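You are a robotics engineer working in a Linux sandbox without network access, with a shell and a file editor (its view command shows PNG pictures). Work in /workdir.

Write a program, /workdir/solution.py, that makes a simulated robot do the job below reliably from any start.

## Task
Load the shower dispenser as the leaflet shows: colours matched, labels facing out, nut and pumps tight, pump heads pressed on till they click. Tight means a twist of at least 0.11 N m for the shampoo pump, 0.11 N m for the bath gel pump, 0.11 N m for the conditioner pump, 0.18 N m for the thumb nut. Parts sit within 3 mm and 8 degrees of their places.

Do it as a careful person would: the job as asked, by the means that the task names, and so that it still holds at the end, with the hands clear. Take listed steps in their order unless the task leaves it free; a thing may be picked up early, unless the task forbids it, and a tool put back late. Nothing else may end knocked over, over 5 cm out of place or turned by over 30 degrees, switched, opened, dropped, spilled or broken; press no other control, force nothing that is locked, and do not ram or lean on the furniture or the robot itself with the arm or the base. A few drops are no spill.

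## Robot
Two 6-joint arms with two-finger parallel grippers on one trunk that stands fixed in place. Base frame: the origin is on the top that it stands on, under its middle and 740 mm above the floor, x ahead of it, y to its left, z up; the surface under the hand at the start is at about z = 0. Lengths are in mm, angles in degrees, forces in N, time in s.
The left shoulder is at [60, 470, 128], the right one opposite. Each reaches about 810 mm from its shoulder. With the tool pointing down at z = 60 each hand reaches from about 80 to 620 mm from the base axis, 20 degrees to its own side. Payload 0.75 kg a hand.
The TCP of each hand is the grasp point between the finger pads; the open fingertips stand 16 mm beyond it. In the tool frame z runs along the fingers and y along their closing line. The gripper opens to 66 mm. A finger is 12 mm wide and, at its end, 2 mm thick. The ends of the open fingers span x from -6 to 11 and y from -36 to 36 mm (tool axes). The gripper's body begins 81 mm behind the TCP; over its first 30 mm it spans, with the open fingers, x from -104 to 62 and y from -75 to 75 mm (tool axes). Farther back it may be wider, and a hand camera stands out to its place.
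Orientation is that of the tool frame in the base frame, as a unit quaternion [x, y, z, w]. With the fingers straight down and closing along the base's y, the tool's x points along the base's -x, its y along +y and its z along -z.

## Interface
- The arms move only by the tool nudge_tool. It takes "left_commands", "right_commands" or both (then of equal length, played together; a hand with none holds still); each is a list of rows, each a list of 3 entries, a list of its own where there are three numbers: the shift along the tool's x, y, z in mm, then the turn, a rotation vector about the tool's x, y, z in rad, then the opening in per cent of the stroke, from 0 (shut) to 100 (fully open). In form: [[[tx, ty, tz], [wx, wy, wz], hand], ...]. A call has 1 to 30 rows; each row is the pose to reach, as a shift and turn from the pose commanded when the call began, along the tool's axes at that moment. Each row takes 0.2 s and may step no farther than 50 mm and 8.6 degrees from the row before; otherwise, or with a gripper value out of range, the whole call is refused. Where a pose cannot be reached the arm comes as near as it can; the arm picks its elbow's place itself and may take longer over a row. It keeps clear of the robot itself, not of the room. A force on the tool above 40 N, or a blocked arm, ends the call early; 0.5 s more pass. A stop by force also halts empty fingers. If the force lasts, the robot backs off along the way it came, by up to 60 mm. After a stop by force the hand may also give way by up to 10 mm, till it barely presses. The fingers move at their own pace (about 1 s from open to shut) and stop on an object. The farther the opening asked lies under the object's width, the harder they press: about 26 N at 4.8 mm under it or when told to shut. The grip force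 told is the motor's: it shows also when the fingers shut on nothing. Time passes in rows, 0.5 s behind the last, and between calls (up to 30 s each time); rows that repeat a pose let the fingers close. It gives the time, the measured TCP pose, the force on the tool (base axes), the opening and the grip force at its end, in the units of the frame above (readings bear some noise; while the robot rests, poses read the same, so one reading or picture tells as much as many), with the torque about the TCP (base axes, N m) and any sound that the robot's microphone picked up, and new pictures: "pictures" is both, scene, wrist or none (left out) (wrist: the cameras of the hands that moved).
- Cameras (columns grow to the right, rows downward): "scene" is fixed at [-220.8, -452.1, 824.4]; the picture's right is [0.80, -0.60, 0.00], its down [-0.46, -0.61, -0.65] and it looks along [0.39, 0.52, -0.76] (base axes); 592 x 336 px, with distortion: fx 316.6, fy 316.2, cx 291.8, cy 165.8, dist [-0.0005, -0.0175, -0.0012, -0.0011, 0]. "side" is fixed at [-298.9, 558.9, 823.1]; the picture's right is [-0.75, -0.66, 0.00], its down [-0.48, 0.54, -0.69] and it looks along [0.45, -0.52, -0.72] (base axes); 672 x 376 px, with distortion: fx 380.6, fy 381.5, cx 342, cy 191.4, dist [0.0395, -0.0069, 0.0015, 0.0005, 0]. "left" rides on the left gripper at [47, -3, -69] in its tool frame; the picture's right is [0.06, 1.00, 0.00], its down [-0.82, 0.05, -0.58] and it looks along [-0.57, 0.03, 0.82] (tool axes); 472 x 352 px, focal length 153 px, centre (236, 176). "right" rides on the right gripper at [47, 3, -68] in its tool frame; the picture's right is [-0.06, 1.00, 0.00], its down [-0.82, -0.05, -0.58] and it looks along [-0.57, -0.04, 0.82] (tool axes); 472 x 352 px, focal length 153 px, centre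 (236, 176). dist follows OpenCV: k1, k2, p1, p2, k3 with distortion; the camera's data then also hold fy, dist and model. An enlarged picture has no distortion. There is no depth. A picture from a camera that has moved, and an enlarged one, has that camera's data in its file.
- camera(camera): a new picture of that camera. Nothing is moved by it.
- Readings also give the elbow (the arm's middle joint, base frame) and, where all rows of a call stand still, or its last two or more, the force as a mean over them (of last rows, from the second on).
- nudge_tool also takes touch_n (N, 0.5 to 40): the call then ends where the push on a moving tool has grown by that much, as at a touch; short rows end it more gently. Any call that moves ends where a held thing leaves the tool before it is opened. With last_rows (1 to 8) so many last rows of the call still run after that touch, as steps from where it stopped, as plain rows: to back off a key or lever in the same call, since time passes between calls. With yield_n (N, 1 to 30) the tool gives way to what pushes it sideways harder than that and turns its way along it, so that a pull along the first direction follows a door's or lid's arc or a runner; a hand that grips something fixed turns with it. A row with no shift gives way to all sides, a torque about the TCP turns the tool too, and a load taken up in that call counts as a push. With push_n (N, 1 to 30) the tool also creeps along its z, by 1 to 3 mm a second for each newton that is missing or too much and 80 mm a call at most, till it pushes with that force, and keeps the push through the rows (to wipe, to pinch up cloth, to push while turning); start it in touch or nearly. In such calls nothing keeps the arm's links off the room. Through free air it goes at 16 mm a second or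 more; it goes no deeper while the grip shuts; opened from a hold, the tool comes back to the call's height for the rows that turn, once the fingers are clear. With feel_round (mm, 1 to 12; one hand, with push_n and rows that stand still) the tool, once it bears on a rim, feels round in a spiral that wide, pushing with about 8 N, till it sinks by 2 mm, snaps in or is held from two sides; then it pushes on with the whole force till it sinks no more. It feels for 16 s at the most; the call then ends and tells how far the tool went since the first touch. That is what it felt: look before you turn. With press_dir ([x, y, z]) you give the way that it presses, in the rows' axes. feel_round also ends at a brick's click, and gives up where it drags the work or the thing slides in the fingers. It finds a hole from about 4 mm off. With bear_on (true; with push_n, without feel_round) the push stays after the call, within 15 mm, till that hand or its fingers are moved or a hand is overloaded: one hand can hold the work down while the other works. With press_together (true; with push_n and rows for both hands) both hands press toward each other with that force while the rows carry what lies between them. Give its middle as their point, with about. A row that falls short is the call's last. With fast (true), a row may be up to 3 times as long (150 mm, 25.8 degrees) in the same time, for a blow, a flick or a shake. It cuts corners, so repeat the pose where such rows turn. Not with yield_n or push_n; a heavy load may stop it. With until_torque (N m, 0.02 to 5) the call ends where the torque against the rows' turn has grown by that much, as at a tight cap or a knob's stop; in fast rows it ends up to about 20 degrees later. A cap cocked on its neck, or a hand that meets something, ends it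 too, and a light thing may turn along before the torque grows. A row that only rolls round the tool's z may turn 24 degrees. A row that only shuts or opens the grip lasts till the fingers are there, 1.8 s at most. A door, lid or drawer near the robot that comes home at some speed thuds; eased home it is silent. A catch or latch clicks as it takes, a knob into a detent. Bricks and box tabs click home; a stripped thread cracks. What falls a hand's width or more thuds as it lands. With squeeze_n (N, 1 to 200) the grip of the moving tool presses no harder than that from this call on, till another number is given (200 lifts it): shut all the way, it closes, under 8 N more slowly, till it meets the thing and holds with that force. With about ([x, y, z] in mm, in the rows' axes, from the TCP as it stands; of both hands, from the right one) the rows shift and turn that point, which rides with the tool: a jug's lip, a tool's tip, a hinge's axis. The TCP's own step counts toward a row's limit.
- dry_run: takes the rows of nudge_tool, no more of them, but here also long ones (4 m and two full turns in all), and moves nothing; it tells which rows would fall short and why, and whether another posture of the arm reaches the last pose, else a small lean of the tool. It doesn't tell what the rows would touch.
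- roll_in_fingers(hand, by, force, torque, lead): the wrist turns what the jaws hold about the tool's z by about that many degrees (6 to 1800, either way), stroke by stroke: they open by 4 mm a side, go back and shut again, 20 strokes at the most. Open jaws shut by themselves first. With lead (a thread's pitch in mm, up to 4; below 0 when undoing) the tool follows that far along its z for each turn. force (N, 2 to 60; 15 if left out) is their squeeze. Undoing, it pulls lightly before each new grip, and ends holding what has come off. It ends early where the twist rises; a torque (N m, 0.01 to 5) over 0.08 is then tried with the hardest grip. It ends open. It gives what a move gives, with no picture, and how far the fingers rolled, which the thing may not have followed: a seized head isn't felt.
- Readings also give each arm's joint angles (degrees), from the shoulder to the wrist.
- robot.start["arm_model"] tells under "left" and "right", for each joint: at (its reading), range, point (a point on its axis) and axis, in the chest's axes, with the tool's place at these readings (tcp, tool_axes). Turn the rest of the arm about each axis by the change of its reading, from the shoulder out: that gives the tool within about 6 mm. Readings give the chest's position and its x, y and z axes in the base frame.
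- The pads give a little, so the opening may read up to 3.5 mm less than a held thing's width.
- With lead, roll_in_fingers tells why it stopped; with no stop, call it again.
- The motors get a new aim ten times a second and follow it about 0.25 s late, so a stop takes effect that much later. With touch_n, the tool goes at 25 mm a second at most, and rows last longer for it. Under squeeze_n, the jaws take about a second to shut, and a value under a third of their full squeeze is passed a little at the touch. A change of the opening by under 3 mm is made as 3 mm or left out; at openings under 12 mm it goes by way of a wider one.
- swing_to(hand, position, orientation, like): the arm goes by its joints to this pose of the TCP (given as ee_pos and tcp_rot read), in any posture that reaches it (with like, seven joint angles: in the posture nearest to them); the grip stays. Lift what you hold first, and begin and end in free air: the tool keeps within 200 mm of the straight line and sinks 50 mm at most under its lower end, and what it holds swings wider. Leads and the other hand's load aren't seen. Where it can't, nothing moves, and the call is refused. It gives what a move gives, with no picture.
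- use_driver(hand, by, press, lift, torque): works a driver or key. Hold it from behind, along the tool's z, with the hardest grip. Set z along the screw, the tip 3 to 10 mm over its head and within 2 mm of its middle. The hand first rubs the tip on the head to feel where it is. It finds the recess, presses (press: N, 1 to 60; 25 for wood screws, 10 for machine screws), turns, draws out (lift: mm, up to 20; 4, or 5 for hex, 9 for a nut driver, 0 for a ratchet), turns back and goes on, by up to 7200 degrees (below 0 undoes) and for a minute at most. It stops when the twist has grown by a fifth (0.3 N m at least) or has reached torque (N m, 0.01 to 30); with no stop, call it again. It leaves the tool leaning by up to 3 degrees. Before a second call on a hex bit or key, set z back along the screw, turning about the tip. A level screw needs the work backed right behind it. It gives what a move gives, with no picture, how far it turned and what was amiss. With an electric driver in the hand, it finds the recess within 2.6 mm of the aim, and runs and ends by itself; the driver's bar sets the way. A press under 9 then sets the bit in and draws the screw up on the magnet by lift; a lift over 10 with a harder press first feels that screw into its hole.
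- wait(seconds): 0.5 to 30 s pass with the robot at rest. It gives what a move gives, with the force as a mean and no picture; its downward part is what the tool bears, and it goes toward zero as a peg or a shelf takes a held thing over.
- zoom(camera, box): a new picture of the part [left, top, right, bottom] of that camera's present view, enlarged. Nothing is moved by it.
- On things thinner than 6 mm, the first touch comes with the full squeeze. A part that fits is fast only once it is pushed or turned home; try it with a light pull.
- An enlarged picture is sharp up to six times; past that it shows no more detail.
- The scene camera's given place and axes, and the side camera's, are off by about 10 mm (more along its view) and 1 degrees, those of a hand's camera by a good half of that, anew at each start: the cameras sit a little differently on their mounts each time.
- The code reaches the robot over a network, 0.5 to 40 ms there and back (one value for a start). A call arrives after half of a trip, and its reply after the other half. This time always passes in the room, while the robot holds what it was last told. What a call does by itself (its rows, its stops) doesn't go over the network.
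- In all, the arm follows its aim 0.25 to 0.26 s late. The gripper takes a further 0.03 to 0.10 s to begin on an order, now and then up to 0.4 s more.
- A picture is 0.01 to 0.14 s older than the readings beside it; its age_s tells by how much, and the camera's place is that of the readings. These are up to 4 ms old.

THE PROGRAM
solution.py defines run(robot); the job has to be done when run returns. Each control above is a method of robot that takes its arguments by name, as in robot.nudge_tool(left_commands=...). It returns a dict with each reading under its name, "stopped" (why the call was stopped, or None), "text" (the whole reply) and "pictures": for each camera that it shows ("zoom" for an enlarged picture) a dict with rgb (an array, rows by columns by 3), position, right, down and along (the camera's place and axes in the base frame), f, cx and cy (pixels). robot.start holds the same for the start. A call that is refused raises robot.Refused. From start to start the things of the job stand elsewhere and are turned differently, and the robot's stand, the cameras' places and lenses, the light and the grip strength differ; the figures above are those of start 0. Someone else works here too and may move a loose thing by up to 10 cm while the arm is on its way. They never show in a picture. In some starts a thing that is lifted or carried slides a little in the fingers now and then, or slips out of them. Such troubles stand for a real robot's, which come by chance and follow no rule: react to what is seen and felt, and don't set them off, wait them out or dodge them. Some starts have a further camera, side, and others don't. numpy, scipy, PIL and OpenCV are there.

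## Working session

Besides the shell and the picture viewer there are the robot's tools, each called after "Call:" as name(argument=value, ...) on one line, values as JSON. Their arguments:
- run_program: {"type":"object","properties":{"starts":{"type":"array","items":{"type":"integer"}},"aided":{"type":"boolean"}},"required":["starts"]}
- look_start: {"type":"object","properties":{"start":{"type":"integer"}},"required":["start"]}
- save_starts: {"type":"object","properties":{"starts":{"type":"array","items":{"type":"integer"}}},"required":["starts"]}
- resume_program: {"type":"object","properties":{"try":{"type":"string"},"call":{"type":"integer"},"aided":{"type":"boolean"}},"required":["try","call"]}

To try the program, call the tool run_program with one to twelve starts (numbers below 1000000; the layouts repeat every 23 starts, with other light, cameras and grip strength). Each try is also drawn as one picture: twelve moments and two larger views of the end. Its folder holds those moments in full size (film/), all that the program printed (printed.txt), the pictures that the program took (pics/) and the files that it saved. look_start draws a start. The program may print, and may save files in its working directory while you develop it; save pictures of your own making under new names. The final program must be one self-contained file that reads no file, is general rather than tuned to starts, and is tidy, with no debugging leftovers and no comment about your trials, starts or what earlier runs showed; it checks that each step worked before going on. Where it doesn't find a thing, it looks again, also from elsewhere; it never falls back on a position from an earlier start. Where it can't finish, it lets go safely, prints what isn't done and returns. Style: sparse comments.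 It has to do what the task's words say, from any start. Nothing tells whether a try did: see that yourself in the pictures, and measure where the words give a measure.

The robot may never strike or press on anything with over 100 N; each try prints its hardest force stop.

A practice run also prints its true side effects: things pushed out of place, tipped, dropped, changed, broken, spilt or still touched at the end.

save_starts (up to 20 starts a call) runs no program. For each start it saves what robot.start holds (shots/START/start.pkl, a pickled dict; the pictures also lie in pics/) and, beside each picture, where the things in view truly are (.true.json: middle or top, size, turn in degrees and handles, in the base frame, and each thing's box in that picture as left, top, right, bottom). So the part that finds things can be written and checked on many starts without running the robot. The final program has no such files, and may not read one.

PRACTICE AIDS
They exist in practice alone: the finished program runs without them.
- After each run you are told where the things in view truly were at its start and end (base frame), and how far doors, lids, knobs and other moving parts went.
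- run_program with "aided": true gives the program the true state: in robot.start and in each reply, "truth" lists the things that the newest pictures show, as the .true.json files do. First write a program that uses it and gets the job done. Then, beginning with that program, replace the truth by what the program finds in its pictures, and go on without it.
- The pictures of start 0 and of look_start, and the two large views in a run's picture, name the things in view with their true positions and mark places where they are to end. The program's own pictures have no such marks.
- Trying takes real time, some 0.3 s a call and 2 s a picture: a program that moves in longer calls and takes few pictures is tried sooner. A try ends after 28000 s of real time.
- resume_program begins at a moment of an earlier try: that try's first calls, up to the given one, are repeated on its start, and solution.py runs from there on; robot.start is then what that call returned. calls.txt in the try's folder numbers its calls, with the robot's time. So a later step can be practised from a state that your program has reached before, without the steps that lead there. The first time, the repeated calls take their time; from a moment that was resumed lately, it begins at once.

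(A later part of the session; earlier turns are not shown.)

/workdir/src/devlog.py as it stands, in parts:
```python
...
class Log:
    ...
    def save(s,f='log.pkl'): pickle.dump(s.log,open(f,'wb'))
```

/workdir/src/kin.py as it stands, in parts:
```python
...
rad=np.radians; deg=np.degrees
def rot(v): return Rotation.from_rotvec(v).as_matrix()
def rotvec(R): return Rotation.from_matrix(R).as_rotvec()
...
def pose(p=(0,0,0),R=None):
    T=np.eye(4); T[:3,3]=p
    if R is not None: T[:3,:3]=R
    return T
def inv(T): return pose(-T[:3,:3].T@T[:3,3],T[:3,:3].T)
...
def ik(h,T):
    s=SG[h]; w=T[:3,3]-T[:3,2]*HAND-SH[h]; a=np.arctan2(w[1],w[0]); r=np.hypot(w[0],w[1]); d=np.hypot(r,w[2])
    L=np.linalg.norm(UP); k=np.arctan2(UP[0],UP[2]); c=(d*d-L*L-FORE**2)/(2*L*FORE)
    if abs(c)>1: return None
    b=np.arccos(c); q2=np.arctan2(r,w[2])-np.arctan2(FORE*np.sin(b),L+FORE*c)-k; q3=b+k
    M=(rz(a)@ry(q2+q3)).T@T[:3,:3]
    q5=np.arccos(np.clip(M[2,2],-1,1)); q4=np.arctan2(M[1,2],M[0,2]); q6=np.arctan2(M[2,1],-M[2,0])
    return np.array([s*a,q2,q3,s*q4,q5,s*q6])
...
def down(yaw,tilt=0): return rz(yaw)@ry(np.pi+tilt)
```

```bash
cd /workdir; cat src/vis.py src/devvis.py src/devlog.py
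```

```text
from geo import *


# ---------------------------------------------------------------- shapes

class Solid:
    """Convex piece. It hides what is behind it; with rim, its outline is an edge."""

    def __init__(self, points, rim=True):
        self.points, self.rim = np.asarray(points, float), rim
        self.planes = np.unique(ConvexHull(self.points).equations.round(4), axis=0)
        self.mid = (self.points.min(0) + self.points.max(0)) / 2
        self.radius = norm(self.points - self.mid, axis=1).max()

    def crossed(self, eye, P, grow):
        """Where the rays from the eye (0) to the points (1) enter it; inf if they miss."""
        out = np.full(len(P), np.inf)
        d = P - eye
        near = norm(np.cross(d, self.mid - eye), axis=1) < (self.radius + grow + 1) * norm(d, axis=1)
        if near.any():
            rate = d[near] @ self.planes[:, :3].T
            t = (grow - self.planes[:, :3] @ eye - self.planes[:, 3]) / np.where(abs(rate) < 1e-9, 1e-9, rate)
            enter, leave = np.where(rate < -1e-9, t, 0).max(1), np.where(rate >= -1e-9, t, np.inf).min(1)
            out[near] = np.where(enter < leave, enter, np.inf)
        return out


class Shape:
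    """Convex pieces and sharp edges; an edge is (from, to, normal of each face, outline only)."""

    def __init__(self, solids, edges=(), flat=False):
        self.solids, self.flat = solids, flat
        self.edges = np.array([np.hstack(e) for e in edges]).reshape(-1, 13)


def ring(r, z, at=(0, 0), n=32):
    a = np.arange(n) * 2 * np.pi / n
    r = r * (1 + np.pi ** 2 / 3 / n ** 2)
    return np.c_[at[0] + r * np.cos(a), at[1] + r * np.sin(a), np.full(n, z)]


def oblong(x0, x1, y0, y1, z, r=0.0):
    a = np.linspace(0, np.pi / 2, 4 if r else 1)
    corners = [(x1 - r, y1 - r), (x0 + r, y1 - r), (x0 + r, y0 + r), (x1 - r, y0 + r)]
    return np.array([(x + r * np.cos(b), y + r * np.sin(b), z)
                     for k, (x, y) in enumerate(corners) for b in a + k * np.pi / 2])


def turned(profile, at=(0, 0), rim=True):
    return Solid(np.vstack([ring(r, z, at) for r, z in profile]), rim)


def block(x0, x1, y0, y1, z0, z1, r=0.0, rim=True):
    return Solid(np.vstack([oblong(x0, x1, y0, y1, z, r) for z in (z0, z1)]), rim)


def border(loop, first=(0, 1), second=(1, 0), outline=False):
    """Edges of a level loop (anticlockwise); each face's normal is given as (outward, up)."""
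    edges = []
    for a, b in zip(loop, np.roll(loop, -1, 0)):
        out = np.cross(b - a, [0, 0, 1]) / norm(b - a)
        edges.append((a, b, *(n[0] * out + [0, 0, n[1]] for n in (first, second)), outline))
    return edges


class Thing:
    def __init__(self, shape, T, tint=None):
        self.shape, self.T, self.tint = shape, T, tint

    def at(self, T):
        return Thing(self.shape, T, self.tint)

    def corners(self):
        return apply(self.T, np.vstack([s.points for s in self.shape.solids]))

    def hides(self, eye, P, grow):
        Ti = inv(self.T)
        eye, P = apply(Ti, eye), apply(Ti, P)
        return np.min([s.crossed(eye, P, grow) for s in self.shape.solids], 0) < 1


# ---------------------------------------------------------------- pictures

class Picture:
    def __init__(self, data, table=(0.07, 0.19, 135.0)):
        self.rgb = np.asarray(data['rgb'], np.float32)
        self.h, self.w = self.rgb.shape[:2]
        self.f, self.centre = data['f'], np.array([data['cx'], data['cy']]) - 0.5
        self.T = pose(data['position'], Rotation.from_matrix(np.c_[data['right'], data['down'], data['along']]).as_matrix())
        self.table, self.masks = table, {}

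    @property
    def eye(self):
        return self.T[:3, 3]

    def project(self, P):
        c = apply(inv(self.T), P)
        return self.centre + self.f * c[..., :2] / np.maximum(c[..., 2:], 1)

    def ray(self, uv):
        uv = (np.asarray(uv, float) - self.centre) / self.f
        return np.concatenate([uv, np.ones_like(uv[..., :1])], -1) @ self.T[:3, :3].T

    def on_level(self, uv, z):
        d = self.ray(uv)
        return self.eye + d * (z - self.eye[2]) / np.minimum(d[..., 2:], -1e-3)

    def inside(self, uv, margin=2):
        return (uv >= margin).all(-1) & (uv[..., 0] < self.w - 1 - margin) & (uv[..., 1] < self.h - 1 - margin)

    def sample(self, image, uv):
        uv = np.asarray(uv, np.float32)
        return cv2.remap(image, uv[..., 0], uv[..., 1], cv2.INTER_LINEAR, borderMode=cv2.BORDER_REPLICATE)

    def chroma(self):
        """Log red/green, green/blue and brightness, each against the table's."""
        if 'chroma' not in self.masks:
            c = np.log(cv2.GaussianBlur(self.rgb, (0, 0), 0.8) + 4)
            self.masks['chroma'] = (c[..., 0] - c[..., 1] - float(self.table[0]), c[..., 1] - c[..., 2] - float(self.table[1]),
                                    c.max(2) - float(np.log(self.table[2])))
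        return self.masks['chroma']

    def mask(self, tint):
        if tint not in self.masks:
            a, b, light = self.chroma()
            self.masks[tint] = np.float32({
                'green': lambda: ramp(-a, 0.06, 0.16) * ramp(b, 0.15, 0.45),
                'orange': lambda: ramp(a, 0.26, 0.35) * ramp(b, 0.35, 0.6),
                'pink': lambda: ramp(a, 0.14, 0.28) * ramp(0.3 * a - b, 0.0, 0.12),
                'brass': lambda: ramp(a, 0.02, 0.1) * ramp(-a, -0.42, -0.34) * ramp(b, 0.4, 0.7),
                'wood': lambda: ramp(a, 0.08, 0.15) * ramp(b, 0.08, 0.16) * ramp(-b, -0.7, -0.5),
                'black': lambda: ramp(-light, 0.6, 1.0) * ramp(-np.hypot(a + 0.04, b + 0.12), -0.35, -0.25),
                'metal': lambda: ramp(-b, 0.04, 0.12) * ramp(-a, -0.15, -0.08) * ramp(light, -1.2, -0.9),
            }[tint]())
        return self.masks[tint]


# ---------------------------------------------------------------- fitting shapes to pictures

def outline(thing, pic, others=(), step=4.0):
    """Visible edge points of a thing, their normals in the picture, and which border on the background."""
    shape, eye = thing.shape, apply(inv(thing.T), pic.eye)
    e = shape.edges
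    first, second = (((eye - e[:, :3]) * e[:, k:k + 3]).sum(1) > 0 for k in (6, 9))
    keep = np.where(e[:, 12] > 0, first != second, first | second)
    A, B, outer = [e[keep, :3]], [e[keep, 3:6]], [e[keep, 12] > 0]
    away = [e[keep, 6:9] + e[keep, 9:12]]
    for s in shape.solids:
        P = apply(thing.T, s.points)
        if s.rim and ((P - pic.eye) @ pic.T[:3, 2]).min() > 5:
            loop = s.points[cv2.convexHull(np.float32(pic.project(P)), returnPoints=False)[:, 0]]
            A, B = A + [loop], B + [np.roll(loop, -1, 0)]
            outer, away = outer + [np.ones(len(loop), bool)], away + [(loop + B[-1]) / 2 - s.mid]
    A, B, outer, away = (np.concatenate(x) for x in (A, B, outer, away))
    a, b = pic.project(apply(thing.T, A)), pic.project(apply(thing.T, B))
    length = np.minimum(norm(b - a, axis=1), 900)
    ends = np.cumsum(length)
    if not len(ends) or ends[-1] < 2 * step:
        return np.zeros((0, 3)), np.zeros((0, 2)), np.zeros(0, bool)
    along = np.arange(step / 2, ends[-1], step)
    i = np.searchsorted(ends, along)
    Q = B[i] + (A[i] - B[i]) * ((ends[i] - along) / length[i])[:, None]
    P = apply(thing.T, Q)
    uv = pic.project(P)
    normal = (b - a)[i][:, ::-1] * [1, -1] / norm((b - a)[i], axis=1)[:, None]
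    side = (pic.project(apply(thing.T, Q + 0.01 * away[i])) - uv) * normal
    normal *= np.where(side.sum(1) < 0, -1, 1)[:, None]
    ok = pic.inside(uv, 4) & ((P - pic.eye) @ pic.T[:3, 2] > 10)
    P, Q, normal, outer = P[ok], Q[ok], normal[ok], outer[i][ok]
    ok = np.ones(len(P), bool)
    if len(P) and not shape.flat:
        enter = np.min([s.crossed(eye, Q, -0.3) for s in shape.solids], 0)
        ok, outer = enter > 1, outer & np.isinf(enter)
    for other in others:
        if ok.any():
            ok[ok] = ~other.hides(pic.eye, P[ok], 0.7)
    return P[ok], normal[ok], outer[ok]


def pixel_rates(pic, P, pivot):
    """Change of each point's pixel with a shift and turn about the pivot: n x 2 x 6."""
    c = apply(inv(pic.T), P)
    R = pic.T[:3, :3].T
    G = pic.f / c[:, 2, None, None] * (R[None, :2] - (c[:, :2] / c[:, 2:])[:, :, None] * R[None, 2:])
    return np.concatenate([G, np.cross((P - pivot)[:, None], G)], 2)


def edge_peaks(pic, uv, normal, outer, tint, reach):
    """The likeliest edges across each point: their offsets and weights, n x 4."""
    s = np.arange(-reach - 1, reach + 1.01, 0.5)
    line = uv[:, None] + s[None, :, None] * normal[:, None]
    along = normal[:, None, ::-1] * [1, -1]
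    c = sum(pic.sample(pic.rgb, line + k * along) for k in (-1.3, 0, 1.3)) / 3
    c = cv2.GaussianBlur(c, (7, 1), 1.0)
    g = norm(c[:, 2:] - c[:, :-2], axis=2)
    lo, mid, hi = g[:, :-2], g[:, 1:-1], g[:, 2:]
    s = s[2:-2]
    contrast = mid / (30 + c[:, 2:-2].mean(2))
    weight = ramp(contrast, 0.025, 0.16) * (mid > lo) * (mid >= hi)
    if tint not in (None, 'metal'):
        within, beyond = (pic.sample(pic.mask(tint), line[:, 2:-2] + k * normal[:, None]) for k in (-2.5, 2.5))
        weight = weight * np.where(outer[:, None], 0.03 + 2 * within * (1 - beyond), 0.03 + 0.6 * np.maximum(within, beyond))
    offset = s + 0.25 * (hi - lo) / np.maximum(2 * mid - lo - hi, 1e-3)
    best = np.argsort(-weight * np.exp(-0.5 * (s / reach) ** 2), 1)[:, :4]
    return np.take_along_axis(offset, best, 1), np.take_along_axis(weight, best, 1)


class Fit:
    """move: correction of the things; cov: its covariance at the pivot; share: part of the edges found."""

    def __init__(self, x, pivot, cov, info, share, count):
        self.x, self.pivot, self.cov, self.info, self.share, self.count = x, pivot, cov, info, share, count
        self.move = motion(x, pivot)


def rough_fit(things, pics, cov, pivot, others=(), tries=300):
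    """Search the whole spread for the move that best lays the outlines round their colour."""
    rng = np.random.default_rng(0)
    x, scatter = np.zeros(6), np.linalg.cholesky(cov)
    prior, best = np.linalg.inv(cov), 0.0
    for stage in range(4):
        trials = x + np.vstack([np.zeros(6), rng.normal(size=(tries, 6)) @ scatter.T])
        R = Rotation.from_rotvec(trials[:, 3:]).as_matrix()
        score, count = np.zeros(len(trials)), 0
        D = motion(x, pivot)
        for pic in pics:
            for thing in things:
                P, normal, outer = outline(thing.at(D @ thing.T), pic, others, 5.0)
                keep = np.flatnonzero(outer)[::1 + outer.sum() // 120]
                if len(keep) < 5:
                    continue
                P, normal = apply(inv(D), P[keep]), normal[keep]
                uv = pic.project((P - pivot) @ R.transpose(0, 2, 1) + pivot + trials[:, None, :3])
                blur = float(np.clip(0.3 * norm(uv.std(0), axis=1).mean(), 1.2, 0.25 * norm(uv[0].std(0)) + 1.2))
                m = cv2.GaussianBlur(pic.mask(thing.tint), (0, 0), blur)
                score += (pic.sample(m, uv - 1.5 * blur * normal) - pic.sample(m, uv + 1.5 * blur * normal)).sum(1)
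                count += len(keep)
        if not count:
            return np.zeros(6), 0.0
        score = score / count - 0.004 * ((trials @ prior) * trials).sum(1)
        elite = trials[np.argsort(-score)[:12]]
        x, best = elite[:3].mean(0) if stage else elite[0], score.max()
        scatter = np.linalg.cholesky(0.8 * np.cov(elite.T) + 0.12 * scatter @ scatter.T)
    return x, best


def fit(things, pics, cov, pivot=None, others=(), rough=False, width=None):
    """Move a rigid group of things so that its edges lie on those in the pictures."""
    pivot = things[0].T[:3, 3].copy() if pivot is None else np.asarray(pivot, float)
    x = rough_fit(things, pics, cov, pivot, others)[0] if rough else np.zeros(6)
    prior = np.linalg.inv(cov)
    info, share, count = np.zeros((6, 6)), 0.0, 0
    for stage in range(3):
        D = motion(x, pivot)
        group = [t.at(D @ t.T) for t in things]
        rows = []
        for pic in pics:
            for t in group:
                P, normal, outer = outline(t, pic, [o for o in group if o is not t] + list(others))
                if len(P):
                    J = np.einsum('nk,nkj->nj', normal, pixel_rates(pic, P, pivot + x[:3]))
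                    if width is None:
                        width = 3.0 if rough else float(np.clip(np.sqrt(((J @ cov) * J).sum(1)).mean(), 1.5, 12))
                    rows.append((J, *edge_peaks(pic, pic.project(P), normal, outer, t.tint, int(2.5 * width) + 2)))
        if not rows:
            return Fit(np.zeros(6), pivot, cov, np.zeros((6, 6)), 0.0, 0)
        J, offset, weight = (np.concatenate(v) for v in zip(*rows))
        count, dx = len(J), np.zeros(6)
        last = max(1.0, 0.45 * width) if stage < 2 else 0.8
        for sigma in np.geomspace(width, last, 8):
            miss = offset - (J @ dx)[:, None]
            w = weight * np.exp(-0.5 * (miss / sigma) ** 2)
            w = w / (w.sum(1, keepdims=True) + 0.08) / (1 + count / 150)
            info = (J.T * w.sum(1)) @ J
            dx += np.linalg.solve(info + prior, J.T @ (w * miss).sum(1) - prior @ (x + dx))
        share = float((((abs(offset - (J @ dx)[:, None]) < 1.5) * weight).max(1) > 0.1).mean())
        x = np.r_[x[:3] + dx[:3], rotvec(rot(dx[3:]) @ rot(x[3:]))]
        width = max(1.3, last)
    return Fit(x, pivot, np.linalg.inv(info + prior), info, share, count)
from vis import *
def draw(pic,things,others=(),scale=2,col=(0,0,255)):
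    im=cv2.resize(np.clip(pic.rgb[...,::-1]*1.15,0,255).astype(np.uint8),None,fx=scale,fy=scale,interpolation=cv2.INTER_CUBIC)
    for t in things:
        P,n,outer=outline(t,pic,[o for o in things if o is not t]+list(others),3.0)
        for (u,v),o in zip(pic.project(P),outer):
            cv2.circle(im,(int(((u+.5)*scale-.5)*16),int(((v+.5)*scale-.5)*16)),10,(255,255,0) if o else col,-1,cv2.LINE_AA,4)
    return im
def shape_fit(make,params,views,free,iters=4,others=lambda v:(),verbose=True):
    """views: list of [pics, T, tint, cov]; adjusts params and each T."""
    params=dict(params)
    for it in range(iters):
        sh=make(params); H=np.eye(len(free))*0.05; g=np.zeros(len(free))
        alt=[make({**params,k:params[k]+0.2}) for k in free]
        for v in views:
            pics,T,tint,cov=v[:4]; oth=others(v)
            f=fit([Thing(sh,T,tint)],pics,cov,others=oth,width=2.0); v[1]=T=f.move@T
            if f.share<0.4: continue
            rows=[]
            for pic in pics:
                P,n,outer=outline(Thing(sh,T,tint),pic,oth)
                if not len(P): continue
                uv=pic.project(P); J=np.einsum('nk,nkj->nj',n,pixel_rates(pic,P,T[:3,3]))
                off,w=edge_peaks(pic,uv,n,outer,tint,6)
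                cols=[]
                from scipy.spatial import cKDTree
                for a in alt:
                    P2,n2,_=outline(Thing(a,T,tint),pic,(),0.7); uv2=pic.project(P2)
                    d,i=cKDTree(np.c_[uv2,n2*6]).query(np.c_[uv,n*6])
                    cols.append(np.where(d<3,((uv2[i]-uv)*n2[i]).sum(1),0)/0.2)
                rows.append((np.c_[np.array(cols).T,J],off,w))
            J,off,w=(np.concatenate(x) for x in zip(*rows))
            w=w*np.exp(-.5*(off/(2.0 if it<iters-2 else 1.2))**2); w=w/(w.sum(1,keepdims=True)+.08)
            A=(J.T*w.sum(1))@J; b=J.T@(w*off).sum(1); n=len(free)
            K=np.linalg.inv(A[n:,n:]+np.linalg.inv(cov)*1)
            H+=A[:n,:n]-A[:n,n:]@K@A[n:,:n]; g+=b[:n]-A[:n,n:]@K@b[n:]
        d=np.linalg.solve(H,g)
        for k,x in zip(free,d): params[k]=round(params[k]+float(np.clip(x*1.2,-1,1)),2)
        if verbose: print(it,{k:params[k] for k in free},flush=True)
    if verbose: print('sd',dict(zip(free,np.sqrt(np.diag(np.linalg.inv(H))).round(2).tolist())))
    return params
import pickle,time,cv2,numpy as np
class Log:
    def __init__(s,robot,keep=True):
        s._r=robot; s.start=robot.start; s.Refused=robot.Refused; s.log=[('start',{},robot.start,{})]; s.note={}; s.keep=keep
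    def __getattr__(s,n):
        f=getattr(s._r,n)
        def g(**k):
            r=f(**k); s.log.append((n,k,r,dict(s.note))); return r
        return g
    def save(s,f='log.pkl'): pickle.dump(s.log,open(f,'wb'))
```

```bash
cd /workdir; cat exp/e3.py; cat tmp/base1.py; cat tmp/base2.py; cat tmp/cal1.py; cat tile.py
```

```text
import sys; sys.path.insert(0,'/workdir/src')
from kin import *
from devlog import Log
def run(robot):
    robot=Log(robot); rng=np.random.default_rng(2)
    C={}
    pump=[t for t in robot.start['truth'] if t['name']=='conditioner pump'][0]['centre']
    B=np.array([190,pump[1]+265,30.])
    def swing(h,T):
        r=robot.swing_to(hand=h,position=T[:3,3].tolist(),orientation=Rotation.from_matrix(T[:3,:3]).as_quat().tolist(),like=np.insert(deg(ik(h,T)),2,0).tolist()); C[h]=T; return r
    def go(h,T,hold=0,step=45,g=100):
        D=inv(C[h])@T; w=rotvec(D[:3,:3]); n=int(max(1,np.ceil(np.linalg.norm(D[:3,3])/step),np.ceil(deg(np.linalg.norm(w))/8)))
        rows=[[(D[:3,3]*i/n).tolist(),(w*i/n).tolist(),g] for i in range(1,n+1)]; rows+=[rows[-1]]*hold
        C[h]=T; robot.note=dict(h=h,C=T)
        return robot.nudge_tool(**{h+'_commands':rows})
    def zoomat(c,p,pts):
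        d=pts-p['position']; u=p['cx']+p['f']*(d@p['right'])/(d@p['along']); v=p['cy']+p['f']*(d@p['down'])/(d@p['along'])
        H,W=p['rgb'].shape[:2]
        return robot.zoom(camera=c,box=[max(0,u.min()),max(0,v.min()),min(W,u.max()),min(H,v.max())])
    box=np.array([[x,y,0] for x in(-80,80) for y in(-140,140)]+[[45,0,150]])+[B[0],B[1],0]
    try:
        for h,s in(('left',1),('right',-1)): swing(h,pose([260,s*330,270],down(0)))
        for c in('scene','side'):
            p=robot.start['pictures'][c]; zoomat(c,p,box)
        for h,s in(('left',1),('right',-1)):
            home=C[h]
            for i in range(22):
                while True:
                    T=pose([rng.uniform(110,280),B[1]+s*rng.uniform(-20,260),rng.uniform(185,280)],rot(np.r_[rng.normal(0,0.25,2),0])@down(rng.uniform(-2.2,2.2)))
                    q=ik(h,T)
                    if q is None or q[2]<rad(30) or q[4]>rad(120) or abs(q[5])>rad(160): continue
                    if np.linalg.norm(rotvec(C[h][:3,:3].T@T[:3,:3]))>2.6 or abs(q[5]-ik(h,C[h])[5])>2.8: continue
                    b=(inv(T)@np.r_[B,1])[:3]-[47,0,-69]; b/=np.linalg.norm(b)
                    dn=b@[-0.82,0,-0.58]/(b@[-0.57,0,0.82]); 
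                    if b@[-0.57,0,0.82]>0.6 and -0.8<dn<-0.35 and abs(b[1])<0.55: break
                go(h,T,hold=1)
                p=robot.camera(camera=h)['pictures'][h]
                zoomat(h,p,box)
            go(h,home,hold=1)
            for g in(100,70,45,25,0):
                go(h,home,hold=4,g=g); robot.camera(camera=h); robot.zoom(camera=h,box=[156,100,316,220])
            go(h,home,hold=4)
    finally: robot.save()
import sys,pickle,time; sys.path[:0]=['src','.']
from devvis import *
from tile import tile
def make(d):
    S=[Solid(np.vstack([oblong(d['pf'],d['pb'],-d['pl'],d['pl'],z,1.0) for z in(0,d['pt'])])),turned([(d['pr'],d['pt']),(d['pr'],d['pz'])],(d['px'],0)),turned([(d['sr'],d['pz']),(d['sr'],d['stz']-.6),(d['sr']-.6,d['stz'])],(d['px'],0))]
    E=border(ring(d['pr'],d['pz'],(d['px'],0)))+border(oblong(-d['bw'],d['bw'],-d['bl'],d['bl'],d['H'],5))
    w=d['pi']
    def wall(x0,x1,y0,y1,g): return Solid(np.vstack([oblong(x0,x1,y0,y1,d['pt']),oblong(x0,x1,y0,y1,d['H']-d['ch']),oblong(x0+g[0],x1-g[1],y0+g[2],y1-g[3],d['H'])]),False)
    c=d['ph']-w;p=d['pit']
    S+=[wall(-d['bw'],-w,-d['bl']+3,d['bl']-3,(0,c,0,0)),wall(w,d['bw'],-d['bl']+3,d['bl']-3,(c,0,0,0)),wall(-d['bw']+3,d['bw']-3,-d['bl'],-p-w,(0,0,0,c)),wall(-d['bw']+3,d['bw']-3,p+w,d['bl'],(0,0,c,0)),wall(-d['bw'],d['bw'],w,p-w,(0,0,c,c)),wall(-d['bw'],d['bw'],w-p,-w,(0,0,c,c))]
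    for y in(-p,0,p):
        E+=border(oblong(-d['ph'],d['ph'],y-d['ph'],y+d['ph'],d['H'],2),(0,1),(-.8,.6))+border(oblong(-w,w,y-w,y+w,d['H']-d['ch'],1.5),(-.8,.6),(-1,0))
    for x in(d['sf'],d['sb']):
        for y in(-100,100): S.append(turned([(d['scr'],d['pt']),(d['scr'],d['sz'])],(x,y)))
    return Shape(S,E)
P0=dict(pl=110,pf=-34,pb=70,pt=5,sf=-24,sb=60,sz=7,scr=4,pit=60,ph=23.5,pi=21.7,ch=2.5,H=32,px=52,pz=111.4,stz=128,pr=9,sr=3,bw=28,bl=88)
if __name__=='__main__':
    sh=make(P0); out=[];res=[]
    for s,B in((0,(164,52)),(1,(172,-40)),(9,(170,5))):
        L=pickle.load(open(f'runs/008_start{s}/log.pkl','rb')); last=None; n=0
        for name,k,r,note in L:
            if 'left_ee_pos' in r: last=r
            if name=='zoom' and k['box'][0]!=156:
                pic=Picture(r['pictures']['zoom']); T=pose([*B,0]); t0=time.time()
                cov=spread(6,4,0.5,4); piv=np.array([B[0]+15,B[1],20.])
                A=lever(piv-pic.eye); cov=cov+A@spread(5,5,2.5 if k['camera'] in('left','right') else .7,2 if k['camera'] in('left','right') else .7)@A.T
                f=fit([Thing(sh,T,'metal')],[pic],cov,piv,rough=True)
                print(s,k['camera'],n,'%.2f %d %.2fs'%(f.share,f.count,time.time()-t0),f.x[:3].round(1),deg(f.x[3:]).round(1)); n+=1
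                res.append((s,k['camera'],r['pictures']['zoom'],f.move@T,f.share,last))
                if s==0 and n<=12: out.append(draw(pic,[Thing(sh,f.move@T)],scale=1.4))
    tile(out,'tmp/a.png',3); pickle.dump(res,open('tmp/base1.pkl','wb'))
import sys,pickle,time; sys.path[:0]=['src','.','tmp']
from devvis import *
from base1 import make,P0
res=pickle.load(open('tmp/base1.pkl','rb'))
good=[r for r in res if r[4]>0.86]
views=[[[Picture(r[2])],r[3],'metal',spread(5,5,3,3)] for r in good]
P=shape_fit(make,P0,views[::2],[k for k in P0 if k not in('pit',)],iters=6)
sh=make(P); out=[]
for r in res:
    T=r[3]; pic=Picture(r[2])
    for w in(4,2):
        f=fit([Thing(sh,T,'metal')],[pic],spread(5,5,3,3),width=w); T=f.move@T
    out.append((*r[:3],T,f.share,r[5],f.cov))
pickle.dump(out,open('tmp/base2.pkl','wb'))
print(np.round([o[4] for o in out],2))
import sys,pickle,time; sys.path[:0]=['src','.','tmp']
from devvis import *
import kin
from scipy.optimize import least_squares
np.set_printoptions(suppress=True,linewidth=200,precision=2)
res=pickle.load(open('tmp/base2.pkl','rb'))
MOUNT={}
for h in('left','right'):
    X=[inv(kin.reading(r[5],h))@Picture(r[2]).T for r in res if r[1]==h]
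    MOUNT[h]=pose(np.median([x[:3,3] for x in X],0),Rotation.from_matrix([x[:3,:3] for x in X]).mean().as_matrix()); print(MOUNT[h].round(4).tolist())
def grav(h,q):
    T,ax,pt=kin.chain(h,q); g=np.array([0,0,-9.81e-3])
    ms=[(1,0.8,(pt[1]+pt[2])/2+0.2*(pt[2]-pt[1])),(2,0.7,(pt[2]+pt[3])/2),(4,0.15,pt[3]+T[:3,2]*40),(5,0.7,pt[3]+T[:3,2]*100)]
    return np.array([sum(np.cross(c-pt[j],m*g)@ax[j] for k,m,c in ms if k>=j) for j in range(6)])
blocks=dict(off=(6,rad(2)),cam=(6,None),sag=(6,rad(1)),back=(6,rad(1)),base=(6,None),link=(3,3),scale=(1,.01),gain=(6,.02))
def solve(s,use,show=False):
    data=[]
    for r in res:
        if r[0]==s and r[1] in MOUNT and r[4]>0.84:
            pic=Picture(r[2]); h=r[1]; q=kin.ik(h,pic.T@inv(MOUNT[h])); data.append((h,q,inv(pic.T)@r[3],grav(h,q)))
    def unpack(x):
        out={};i=3
        for h in MOUNT:
            for k,(n,sd) in blocks.items():
                out[h,k]=x[i:i+n] if k in use else np.zeros(n); i+=n if k in use else 0
        return out
    def f(x,raw=False):
        B=pose([x[0],x[1],0],rz(x[2])); p=unpack(x); r=[]
        for h,q,CB,g in data:
            qq=q*(1+p[h,'gain'])+p[h,'off']+p[h,'sag']*g+p[h,'back']*np.tanh(g/0.05)
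            T,ax,pt=kin.chain(h,qq); T=shifted(T,p[h,'link'][0]*(pt[2]-pt[1])/300+p[h,'link'][1]*(pt[3]-pt[2])/300)
            C=motion(p[h,'base'],kin.SH[h])@T@MOUNT[h]@motion(p[h,'cam'],np.zeros(3))
            CB=CB.copy(); CB[:3,3]*=1+p['left','scale'][0]
            e=gap(C@CB@pose([20,0,40]),B@pose([20,0,40])); r.append(np.r_[e[:3],deg(e[3:])])
        r=np.array(r)
        if raw: return r
        return np.r_[(r/[.5,.5,.5,.15,.15,.1]).ravel(),np.concatenate([p[h,k]/(blocks[k][1] or np.r_[[4]*3,[rad(.7)]*3]) for h in MOUNT for k in use])]
    n=3+2*sum(blocks[k][0] for k in use)
    sol=least_squares(f,np.r_[170,0,0,np.zeros(n-3)],loss='soft_l1',x_scale='jac'); r=f(sol.x,True); L=np.array([d[0]=='left' for d in data])
    print(s,use,'L',r[L].std(0),'R',r[~L].std(0),sol.x[:2],deg(sol.x[2]).round(2))
    if show:
        for (h,k),v in unpack(sol.x).items():
            if k in use: print('   ',h,k,np.r_[v[:3],deg(v[3:])] if k in('cam','base') else v*100 if k in('scale','gain') else v if k=='link' else deg(v))
    return r,data
if __name__=='__main__':
  for s in(0,1,9):
    solve(s,['off','cam']); solve(s,['off','cam','sag'],True); solve(s,['off','cam','sag','back']); solve(s,['off','cam','sag','base']); solve(s,['off','cam','sag','gain']); solve(s,['off','cam','sag','back','base','link','scale'],True)
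import sys,cv2,numpy as np,glob
def tile(files,out,cols=3,scale=1.0,label=True):
    ims=[cv2.imread(f) if isinstance(f,str) else f for f in files]
    ims=[cv2.resize(i,None,fx=scale,fy=scale,interpolation=cv2.INTER_CUBIC if scale>1 else cv2.INTER_AREA) for i in ims]
    h=max(i.shape[0] for i in ims);w=max(i.shape[1] for i in ims)
    rows=(len(ims)+cols-1)//cols
    g=np.zeros((rows*h,cols*w,3),np.uint8)
    for k,i in enumerate(ims):
        i=i.copy()
        if label and isinstance(files[k],str): cv2.putText(i,files[k].split('/')[-1][:-4],(3,14),0,0.45,(0,255,255),1)
        g[k//cols*h:k//cols*h+i.shape[0],k%cols*w:k%cols*w+i.shape[1]]=i
    cv2.imwrite(out,g)
if __name__=='__main__':
    tile(sys.argv[4:],sys.argv[1],int(sys.argv[2]),float(sys.argv[3]))
```

View /workdir/start0/pics/000_scene.png

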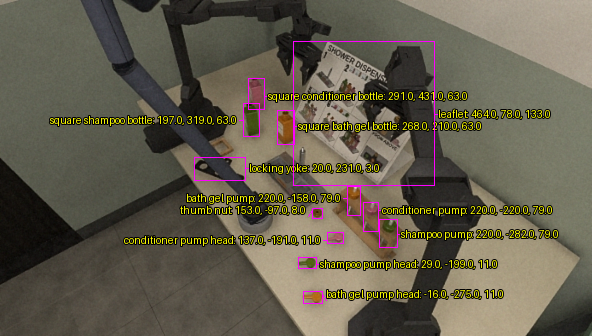

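```bash
cd /workdir; ls pics | head -50; ls runs/005_start10 runs/005_start10/pics | head -80; ls runs/004_start1/pics | head -60; cat shots/0/*scene*.true.json shots/0/pics/*scene*.true.json 2>/dev/null | head -c 3000
```

```text
runs/005_start10:
pics

runs/005_start10/pics:
000_left.json
000_left.png
000_right.json
000_right.png
000_scene.json
000_scene.png
000_side.json
000_side.png
000_left.json
000_left.png
000_right.json
000_right.png
000_scene.json
000_scene.png
000_side.json
000_side.png
001_zoom.json
001_zoom.png
002_zoom.json
002_zoom.png
003_zoom.json
003_zoom.png
004_zoom.json
004_zoom.png
005_zoom.json
005_zoom.png
006_zoom.json
006_zoom.png
007_zoom.json
007_zoom.png
008_zoom.json
008_zoom.png
009_zoom.json
009_zoom.png
010_zoom.json
010_zoom.png
011_zoom.json
011_zoom.png
012_zoom.json
012_zoom.png
{"time_s": 0.0, "things": [{"name": "square shampoo bottle", "centre": [197.0, 319.0, 63.0], "size": [42.0, 42.0, 126.0], "yaw": -106.0, "tilt": 0, "foot_top_z": [0.0, 126.0], "box": [243, 103, 259, 136]}, {"name": "square bath gel bottle", "centre": [268.0, 210.0, 63.0], "size": [42.0, 42.0, 126.0], "yaw": -94.0, "tilt": 0, "foot_top_z": [0.0, 126.0], "box": [277, 110, 294, 144]}, {"name": "square conditioner bottle", "centre": [291.0, 431.0, 63.0], "size": [42.0, 42.0, 126.0], "yaw": -105.0, "tilt": 0, "foot_top_z": [0.0, 126.0], "box": [248, 78, 264, 109]}, {"name": "locking yoke", "centre": [20.0, 231.0, 3.0], "size": [176.0, 84.0, 5.0], "yaw": -62.0, "tilt": 0, "foot_top_z": [0.0, 5.0], "box": [194, 157, 245, 180]}, {"name": "thumb nut", "centre": [153.0, -97.0, 8.0], "size": [27.0, 27.0, 15.0], "yaw": -104.0, "tilt": 0, "foot_top_z": [0.0, 15.0], "box": [312, 208, 322, 218]}, {"name": "shampoo pump", "centre": [220.0, -282.0, 79.0], "size": [31.0, 31.0,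 138.0], "yaw": -90.0, "tilt": 0, "foot_top_z": [10.0, 148.0], "box": [379, 219, 397, 247]}, {"name": "bath gel pump", "centre": [220.0, -158.0, 79.0], "size": [31.0, 31.0, 138.0], "yaw": -90.0, "tilt": 0, "foot_top_z": [10.0, 148.0], "box": [347, 186, 360, 215]}, {"name": "conditioner pump", "centre": [220.0, -220.0, 79.0], "size": [31.0, 31.0, 138.0], "yaw": -90.0, "tilt": 0, "foot_top_z": [10.0, 148.0], "box": [363, 202, 378, 231]}, {"name": "shampoo pump head", "centre": [29.0, -199.0, 11.0], "size": [25.0, 46.0, 21.0], "yaw": -122.0, "tilt": 0, "foot_top_z": [0.0, 21.0], "box": [298, 257, 316, 268]}, {"name": "bath gel pump head", "centre": [-16.0, -275.0, 11.0], "size": [25.0, 46.0, 21.0], "yaw": -129.0, "tilt": 0, "foot_top_z": [0.0, 21.0], "box": [303, 291, 322, 303]}, {"name": "conditioner pump head", "centre": [137.0, -191.0, 11.0], "size": [25.0, 46.0, 21.0], "yaw": -110.0, "tilt": 0, "foot_top_z": [0.0, 21.0], "box": [327, 232, 343, 243]}, {"name": "leaflet", "centre": [464.0, 78.0, 133.0], "size": [420.0, 193.0, 265.0], "yaw": -88.0, "tilt": 0, "foot_top_z": [0.0, 265.0], "box": [293, 41, 434, 185]}]}
```

```bash
cd /workdir; cat > tmp/lay.py <<'E'
import json,glob
for s in range(24):
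    T={}
    for f in glob.glob(f'shots/{s}/**/*.true.json',recursive=True):
        for t in json.load(open(f))['things']: T[t['name']]=t
    sh=lambda n:n.replace('square ','').replace('shampoo','G').replace('bath gel','O').replace('conditioner','P').replace(' bottle','b').replace(' pump head','h').replace(' pump','p').replace('locking ','').replace('thumb ','')
    side=bool(glob.glob(f'shots/{s}/**/*side.png',recursive=True))
    print(s,'S' if side else '-',' '.join('%s(%d,%d|%d%s)'%(sh(n),*t['centre'][:2],(t['yaw']+90+180)%360-180,' z%d t%d'%(t['centre'][2],t['tilt']) if 'yoke' in n else '') for n,t in sorted(T.items(),key=lambda x:sh(x[0])[::-1]) if sh(n) not in('Gp','Op')))
E
python3 tmp/lay.py; ls runs/004_start1/pics | wc -l; ls runs/003_start1/pics | wc -l; ls runs/006_start0/pics | wc -l
```

```text
0 S Gb(197,319|-16) Ob(268,210|-4) Pb(291,431|-15) yoke(20,231|28 z3 t0) Gh(29,-199|-32) Oh(-16,-275|-39) Ph(137,-191|-20) Pp(220,-220|0) leaflet(464,78|2) nut(153,-97|-14)
1 S Gb(191,221|-19) Ob(259,119|-9) Pb(303,280|-15) yoke(53,175|-5 z17 t9) Gh(136,-288|19) Oh(138,-361|33) Ph(-4,-159|-27) Pp(220,-320|0) nut(27,-285|30)
2 S Gb(246,212|16) Ob(287,-3|24) Pb(166,327|-10) yoke(5,183|-9 z13 t14) Gh(9,-192|-6) Oh(91,-352|-2) Ph(-10,-108|2) Pp(220,-320|0) nut(-4,-245|30)
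3 S Gb(152,173|-29) Ob(226,123|-8) Pb(163,255|24) yoke(50,251|6 z16 t8) Gh(76,-323|-3) Oh(149,-317|-5) Ph(149,-263|-1) Pp(220,-320|0) nut(69,-159|-12)
4 S Gb(302,197|-5) Ob(179,120|8) Pb(215,323|-4) yoke(63,221|26 z17 t0) Gh(91,-293|21) Oh(5,-343|29) Ph(125,-193|-28) Pp(220,-320|0) leaflet(457,-84|15) nut(60,-104|27)
5 S Gb(285,351|40) Ob(190,245|15) Pb(199,399|43) yoke(62,183|2 z3 t0) Gh(135,-214|30) Oh(45,-199|22) Ph(90,-84|32) Pp(220,-220|0) leaflet(429,-74|17) nut(11,-143|-17)
6 S Gb(132,347|33) Ob(188,240|-26) Pb(311,335|1) yoke(25,191|27 z3 t0) Gh(147,-191|18) Oh(133,-278|-9) Ph(130,-97|-26) Pp(220,-220|0) leaflet(475,59|9) nut(-4,-151|-32)
7 S Gb(182,196|18) Ob(111,126|2) Pb(262,213|9) yoke(-6,184|-4 z11 t12) Gh(38,-187|-5) Oh(12,-285|-5) Ph(46,-235|-7) Pp(220,-320|0) nut(4,-117|-2)
8 S Gb(328,130|21) Ob(190,172|1) Pb(140,246|40) yoke(36,170|-2 z17 t9) Gh(96,-314|-32) Oh(22,-308|-10) Ph(29,-160|-21) Pp(220,-320|0) leaflet(470,-109|0) nut(-1,-255|15)
9 S Gb(244,281|-14) Ob(271,191|-8) Pb(176,387|33) yoke(106,265|1 z13 t14) Gh(74,-260|7) Oh(-27,-329|1) Ph(23,-151|9) Pp(220,-270|0) leaflet(429,1|-5) nut(23,-94|22)
10 S Gb(98,-320|-154) Ob(-29,-128|165) Pb(-5,-273|-146) yoke(231,-340|172 z17 t0) Gh(246,96|172) Oh(167,251|178) Ph(204,152|174) Pp(80,220|-180) nut(318,40|-144)
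11 S Gb(320,107|24) Ob(354,-1|25) Pb(197,278|35) yoke(77,168|-2 z16 t9) Gh(-9,-255|38) Oh(90,-319|30) Ph(158,-274|1) Pp(220,-320|0) nut(-3,-98|-24)
12 S Gb(171,228|4) Ob(212,142|-21) Pb(317,335|11) yoke(50,246|15 z18 t11) Gh(31,-299|-37) Oh(146,-304|-15) Ph(99,-225|-4) Pp(220,-320|0) nut(5,-165|-10)
13 S Gb(236,226|-11) Ob(172,128|19) Pb(190,344|-26) yoke(55,218|8 z17 t0) Gh(17,-329|-13) Oh(127,-295|-36) Ph(118,-186|-32) Pp(220,-320|0) leaflet(468,75|20) nut(52,-86|16)
14 S Gb(160,238|-10) Ob(214,164|-23) Pb(70,331|1) yoke(60,182|-1 z17 t0) Gh(10,-322|-28) Oh(90,-350|-4) Ph(-1,-120|-12) Pp(220,-320|0) leaflet(433,-107|15) nut(80,-158|29)
15 S Gb(221,209|16) Ob(169,136|-9) Pb(100,309|37) yoke(78,170|1 z16 t9) Gh(133,-301|-1) Oh(13,-285|12) Ph(-4,-233|-4) Pp(220,-320|0) nut(149,-201|25)
16 S Gb(204,233|-10) Ob(239,117|-18) Pb(276,273|-7) yoke(104,207|-2 z13 t14) Gh(41,-196|11) Oh(25,-291|22) Ph(65,-109|-29) Pp(220,-320|0) leaflet(441,0|-11) nut(153,-202|24)
17 S Gb(166,202|1) Ob(189,120|-37) Pb(147,305|35) yoke(7,172|11 z13 t15) Gh(15,-218|-30) Oh(111,-337|-25) Ph(151,-233|0) Pp(220,-320|0) leaflet(478,47|16) nut(30,-100|-32)
18 S Gb(235,226|-17) Ob(225,156|6) Pb(142,316|-18) yoke(134,179|1 z3 t0) Gh(2,-303|2) Oh(95,-325|17) Ph(134,-251|0) Pp(220,-320|0) leaflet(418,-155|10) nut(25,-207|26)
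19 S Gb(296,248|21) Ob(262,148|-26) Pb(168,234|16) yoke(-20,211|0 z3 t0) Gh(103,-335|2) Oh(-3,-253|4) Ph(111,-236|-4) Pp(220,-320|0) leaflet(511,-126|5) nut(82,-149|-24)
20 S Gb(294,165|1) Ob(208,141|-33) Pb(167,325|-33) yoke(108,167|-3 z11 t12) Gh(-8,-273|-6) Oh(65,-293|-20) Ph(68,-212|-23) Pp(220,-320|0) nut(33,-141|4)
21 S Gb(140,301|8) Ob(267,227|21) Pb(250,345|-23) yoke(13,192|19 z3 t0) Gh(43,-209|6) Oh(-18,-152|13) Ph(108,-111|-1) Pp(220,-220|0) leaflet(469,159|3) nut(79,-46|-30)
22 S Gb(149,283|13) Ob(201,202|-13) Pb(252,396|4) yoke(17,247|19 z19 t23) Gh(66,-126|36) Oh(86,-352|6) Ph(66,-220|22) Pp(220,-270|0) leaflet(443,12|-19) nut(159,-148|-13)
23 S Gb(197,318|-16) Ob(268,210|-4) Pb(291,431|-15) yoke(20,231|28 z3 t0) Gh(28,-199|-32) Oh(-16,-275|-39) Ph(137,-191|-20) Pp(220,-220|0) leaflet(464,78|2) nut(153,-98|-14)
32
18
16
```

```bash
cd /workdir; cat > exp/e4.py <<'E'
import sys; sys.path.insert(0,'/workdir/src')
from kin import *
from devlog import Log
def run(robot):
    robot=Log(robot); rng=np.random.default_rng(3)
    C={}; truth={t['name']:t for t in robot.start['truth']}
    def swing(h,T):
        r=robot.swing_to(hand=h,position=T[:3,3].tolist(),orientation=Rotation.from_matrix(T[:3,:3]).as_quat().tolist(),like=np.insert(deg(ik(h,T)),2,0).tolist()); C[h]=T; return r
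    def go(h,T,hold=0,step=45,g=100):
        D=inv(C[h])@T; w=rotvec(D[:3,:3]); n=int(max(1,np.ceil(np.linalg.norm(D[:3,3])/step),np.ceil(deg(np.linalg.norm(w))/8)))
        rows=[[(D[:3,3]*i/n).tolist(),(w*i/n).tolist(),g] for i in range(1,n+1)]; rows+=[rows[-1]]*hold
        C[h]=T
        return robot.nudge_tool(**{h+'_commands':rows})
    def zoomat(c,p,pts):
        d=pts-p['position']; u=p['cx']+p['f']*(d@p['right'])/(d@p['along']); v=p['cy']+p['f']*(d@p['down'])/(d@p['along'])
        H,W=p['rgb'].shape[:2]
        return robot.zoom(camera=c,box=[max(0,u.min()),max(0,v.min()),min(W,u.max()),min(H,v.max())])
    def boxof(t,m=12):
        r=max(t['size'][:2])/2+m; c=t['centre']
        return np.array([[c[0]+x,c[1]+y,z] for x in(-r,r) for y in(-r,r) for z in(0,t['foot_top_z'][1]+3)])
    try:
        for h,s in(('left',1),('right',-1)): swing(h,pose([260,s*330,270],down(0)))
        for c in('scene','side'):
            p=robot.start['pictures'][c]
            for n,t in truth.items():
                if n!='leaflet':
                    robot.note=dict(name=n)
                    try: zoomat(c,p,boxof(t,20))
                    except robot.Refused: pass
        for h,names in(('left',['locking yoke','square shampoo bottle','square bath gel bottle']),('right',['thumb nut','shampoo pump head','bath gel pump head','conditioner pump','bath gel pump'])):
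            for n in names:
                t=truth[n]; B=np.array(t['centre'],float); low=t['foot_top_z'][1]<60; robot.note=dict(name=n)
                for i in range(5):
                    for k in range(20000):
                        tilt=rng.uniform(0,0.15) if i==0 else rng.uniform(0.3,0.8); az=rng.uniform(-np.pi,np.pi)
                        T=pose(B+np.r_[rng.uniform(-220,220,2),0],rot(tilt*np.r_[np.cos(az),np.sin(az),0])@down(rng.uniform(-2.5,2.5))); T[2,3]=rng.uniform(175,200)
                        q=ik(h,T)
                        if q is None or q[2]<rad(30) or q[2]>rad(160) or q[4]>rad(120) or q[4]<rad(15) or abs(q[5])>rad(160) or abs(q[3])>rad(80) or T[0,3]>300: continue
                        if np.hypot(*T[:2,3])<150 or np.hypot(*(T[:2,3]-T[:2,2]*120))<200: continue
                        cam=T[:3,3]+T[:3,:3]@[75,0,-80]
                        if cam[2]<205: continue
                        if np.linalg.norm(rotvec(C[h][:3,:3].T@T[:3,:3]))>2.6 or abs(q[5]-ik(h,C[h])[5])>2.8: continue
                        b=(inv(T)@np.r_[B,1])[:3]-[47,0,-69]; b/=np.linalg.norm(b)
                        dn=b@[-0.82,0,-0.58]/(b@[-0.57,0,0.82]); 
                        if b@[-0.57,0,0.82]>0.6 and -0.7<dn<-0.45 and abs(b[1])<0.3: break
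                    else: continue
                    swing(h,T) if 0 else go(h,T,hold=1)
                    p=robot.camera(camera=h)['pictures'][h]
                    zoomat(h,p,boxof(t))
            go(h,pose([260,330*(1 if h=='left' else -1),270],down(0)))
    finally: robot.save()
E
cp exp/e4.py solution.py
```

```text
(no output)
```

Call:
run_program(starts=[22,4,0], aided=true)

```text
start 22: the program crashed; ended at 73 s after 115 calls; force stops 0; side effects: none; picture: runs/009_start22/film.png
truly, at the start (base frame, mm): square shampoo bottle middle [149.0, 283.0, 63.0], turned -77.0 degrees; square bath gel bottle middle [201.0, 202.0, 63.0], turned -103.0 degrees; square conditioner bottle middle [252.0, 396.0, 63.0], turned -86.0 degrees; locking yoke middle [17.0, 247.0, 19.0], turned -71.0 degrees; thumb nut middle [159.0, -148.0, 8.0], turned -103.0 degrees; shampoo pump middle [220.0, -332.0, 79.0], turned -90.0 degrees; bath gel pump middle [220.0, -208.0, 79.0], turned -90.0 degrees; conditioner pump middle [220.0, -270.0, 79.0], turned -90.0 degrees; shampoo pump head middle [66.0, -126.0, 11.0], turned -54.0 degrees; bath gel pump head middle [86.0, -352.0, 11.0], turned -84.0 degrees; conditioner pump head middle [66.0, -220.0, 11.0], turned -68.0 degrees; leaflet middle [443.0, 12.0, 133.0], turned -109.0 degrees
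truly, at the end (base frame, mm): square shampoo bottle middle [149.0, 283.0, 63.0], turned -77.0 degrees; square bath gel bottle middle [201.0, 202.0, 63.0], turned -103.0 degrees; square conditioner bottle middle [252.0, 396.0, 63.0], turned -86.0 degrees; locking yoke middle [17.0, 247.0, 19.0], turned -71.0 degrees; thumb nut middle [159.0, -148.0, 8.0], turned -103.0 degrees; shampoo pump middle [220.0, -332.0, 79.0], turned -90.0 degrees; bath gel pump middle [220.0, -208.0, 79.0], turned -90.0 degrees; conditioner pump middle [220.0, -270.0, 79.0], turned -90.0 degrees; shampoo pump head middle [66.0, -126.0, 11.0], turned -54.0 degrees; bath gel pump head middle [86.0, -352.0, 11.0], turned -84.0 degrees; conditioner pump head middle [66.0, -220.0, 11.0], turned -68.0 degrees; leaflet middle [443.0, 12.0, 133.0], turned -109.0 degrees
Traceback (most recent call last):
  File "solution.py", line 49, in run
    zoomat(h,p,boxof(t))
    ~~~~~~^^^^^^^^^^^^^^
  File "solution.py", line 17, in zoomat
    return robot.zoom(camera=c,box=[max(0,u.min()),max(0,v.min()),min(W,u.max()),min(H,v.max())])
           ~~~~~~~~~~^^^^^^^^^^^^^^^^^^^^^^^^^^^^^^^^^^^^^^^^^^^^^^^^^^^^^^^^^^^^^^^^^^^^^^^^^^^^
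  File "/workdir/src/devlog.py", line 8, in g
    r=f(**k); s.log.append((n,k,r,dict(s.note))); return r
Refused: 353.47684723626355 is not a number from 0 to 352

start 4: the program crashed; ended at 62 s after 88 calls; force stops 0; side effects: none; picture: runs/009_start4/film.png
truly, at the start (base frame, mm): square shampoo bottle middle [302.0, 197.0, 63.0], turned -95.0 degrees; square bath gel bottle middle [179.0, 120.0, 63.0], turned -82.0 degrees; square conditioner bottle middle [215.0, 323.0, 63.0], turned -94.0 degrees; locking yoke middle [63.0, 221.0, 17.0], turned -64.0 degrees; thumb nut middle [60.0, -104.0, 8.0], turned -63.0 degrees; shampoo pump middle [220.0, -382.0, 79.0], turned -90.0 degrees; bath gel pump middle [220.0, -258.0, 79.0], turned -90.0 degrees; conditioner pump middle [220.0, -320.0, 79.0], turned -90.0 degrees; shampoo pump head middle [91.0, -293.0, 11.0], turned -69.0 degrees; bath gel pump head middle [5.0, -343.0, 11.0], turned -61.0 degrees; conditioner pump head middle [125.0, -193.0, 11.0], turned -118.0 degrees; leaflet middle [457.0, -84.0, 133.0], turned -75.0 degrees
truly, at the end (base frame, mm): square shampoo bottle middle [302.0, 197.0, 63.0], turned -95.0 degrees; square bath gel bottle middle [179.0, 120.0, 63.0], turned -82.0 degrees; square conditioner bottle middle [215.0, 323.0, 63.0], turned -94.0 degrees; locking yoke middle [63.0, 221.0, 17.0], turned -64.0 degrees; thumb nut middle [60.0, -104.0, 8.0], turned -63.0 degrees; shampoo pump middle [220.0, -382.0, 79.0], turned -90.0 degrees; bath gel pump middle [220.0, -258.0, 79.0], turned -90.0 degrees; conditioner pump middle [220.0, -320.0, 79.0], turned -90.0 degrees; shampoo pump head middle [91.0, -293.0, 11.0], turned -69.0 degrees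; bath gel pump head middle [5.0, -343.0, 11.0], turned -61.0 degrees; conditioner pump head middle [125.0, -193.0, 11.0], turned -118.0 degrees; leaflet middle [457.0, -84.0, 133.0], turned -75.0 degrees
Traceback (most recent call last):
  File "solution.py", line 49, in run
    zoomat(h,p,boxof(t))
    ~~~~~~^^^^^^^^^^^^^^
  File "solution.py", line 17, in zoomat
    return robot.zoom(camera=c,box=[max(0,u.min()),max(0,v.min()),min(W,u.max()),min(H,v.max())])
           ~~~~~~~~~~^^^^^^^^^^^^^^^^^^^^^^^^^^^^^^^^^^^^^^^^^^^^^^^^^^^^^^^^^^^^^^^^^^^^^^^^^^^^
  File "/workdir/src/devlog.py", line 8, in g
    r=f(**k); s.log.append((n,k,r,dict(s.note))); return r
Refused: -11.949414313605189 is not a number from 0 to 352

start 0: the program ran to its end; ended at 108 s after 146 calls; force stops 2, the hardest at 51 N; side effects: none; picture: runs/009_start0/film.png
truly, at the start (base frame, mm): square shampoo bottle middle [197.0, 319.0, 63.0], turned -106.0 degrees; square bath gel bottle middle [268.0, 210.0, 63.0], turned -94.0 degrees; square conditioner bottle middle [291.0, 431.0, 63.0], turned -105.0 degrees; locking yoke middle [20.0, 231.0, 3.0], turned -62.0 degrees; thumb nut middle [153.0, -97.0, 8.0], turned -104.0 degrees; shampoo pump middle [220.0, -282.0, 79.0], turned -90.0 degrees; bath gel pump middle [220.0, -158.0, 79.0], turned -90.0 degrees; conditioner pump middle [220.0, -220.0, 79.0], turned -90.0 degrees; shampoo pump head middle [29.0, -199.0, 11.0], turned -122.0 degrees; bath gel pump head middle [-16.0, -275.0, 11.0], turned -129.0 degrees; conditioner pump head middle [137.0, -191.0, 11.0], turned -110.0 degrees; leaflet middle [464.0, 78.0, 133.0], turned -88.0 degrees
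truly, at the end (base frame, mm): square shampoo bottle middle [197.0, 319.0, 63.0], turned -106.0 degrees; square bath gel bottle middle [268.0, 210.0, 63.0], turned -94.0 degrees; square conditioner bottle middle [291.0, 431.0, 63.0], turned -105.0 degrees; locking yoke middle [20.0, 231.0, 3.0], turned -62.0 degrees; thumb nut middle [153.0, -97.0, 8.0], turned -104.0 degrees; shampoo pump middle [220.0, -282.0, 79.0], turned -90.0 degrees; bath gel pump middle [220.0, -158.0, 79.0], turned -90.0 degrees; conditioner pump middle [220.0, -220.0, 79.0], turned -113.0 degrees; shampoo pump head middle [29.0, -199.0, 11.0], turned -122.0 degrees; bath gel pump head middle [-16.0, -275.0, 11.0], turned -129.0 degrees; conditioner pump head middle [137.0, -191.0, 11.0], turned -110.0 degrees; leaflet middle [464.0, 78.0, 133.0], turned -88.0 degrees
```

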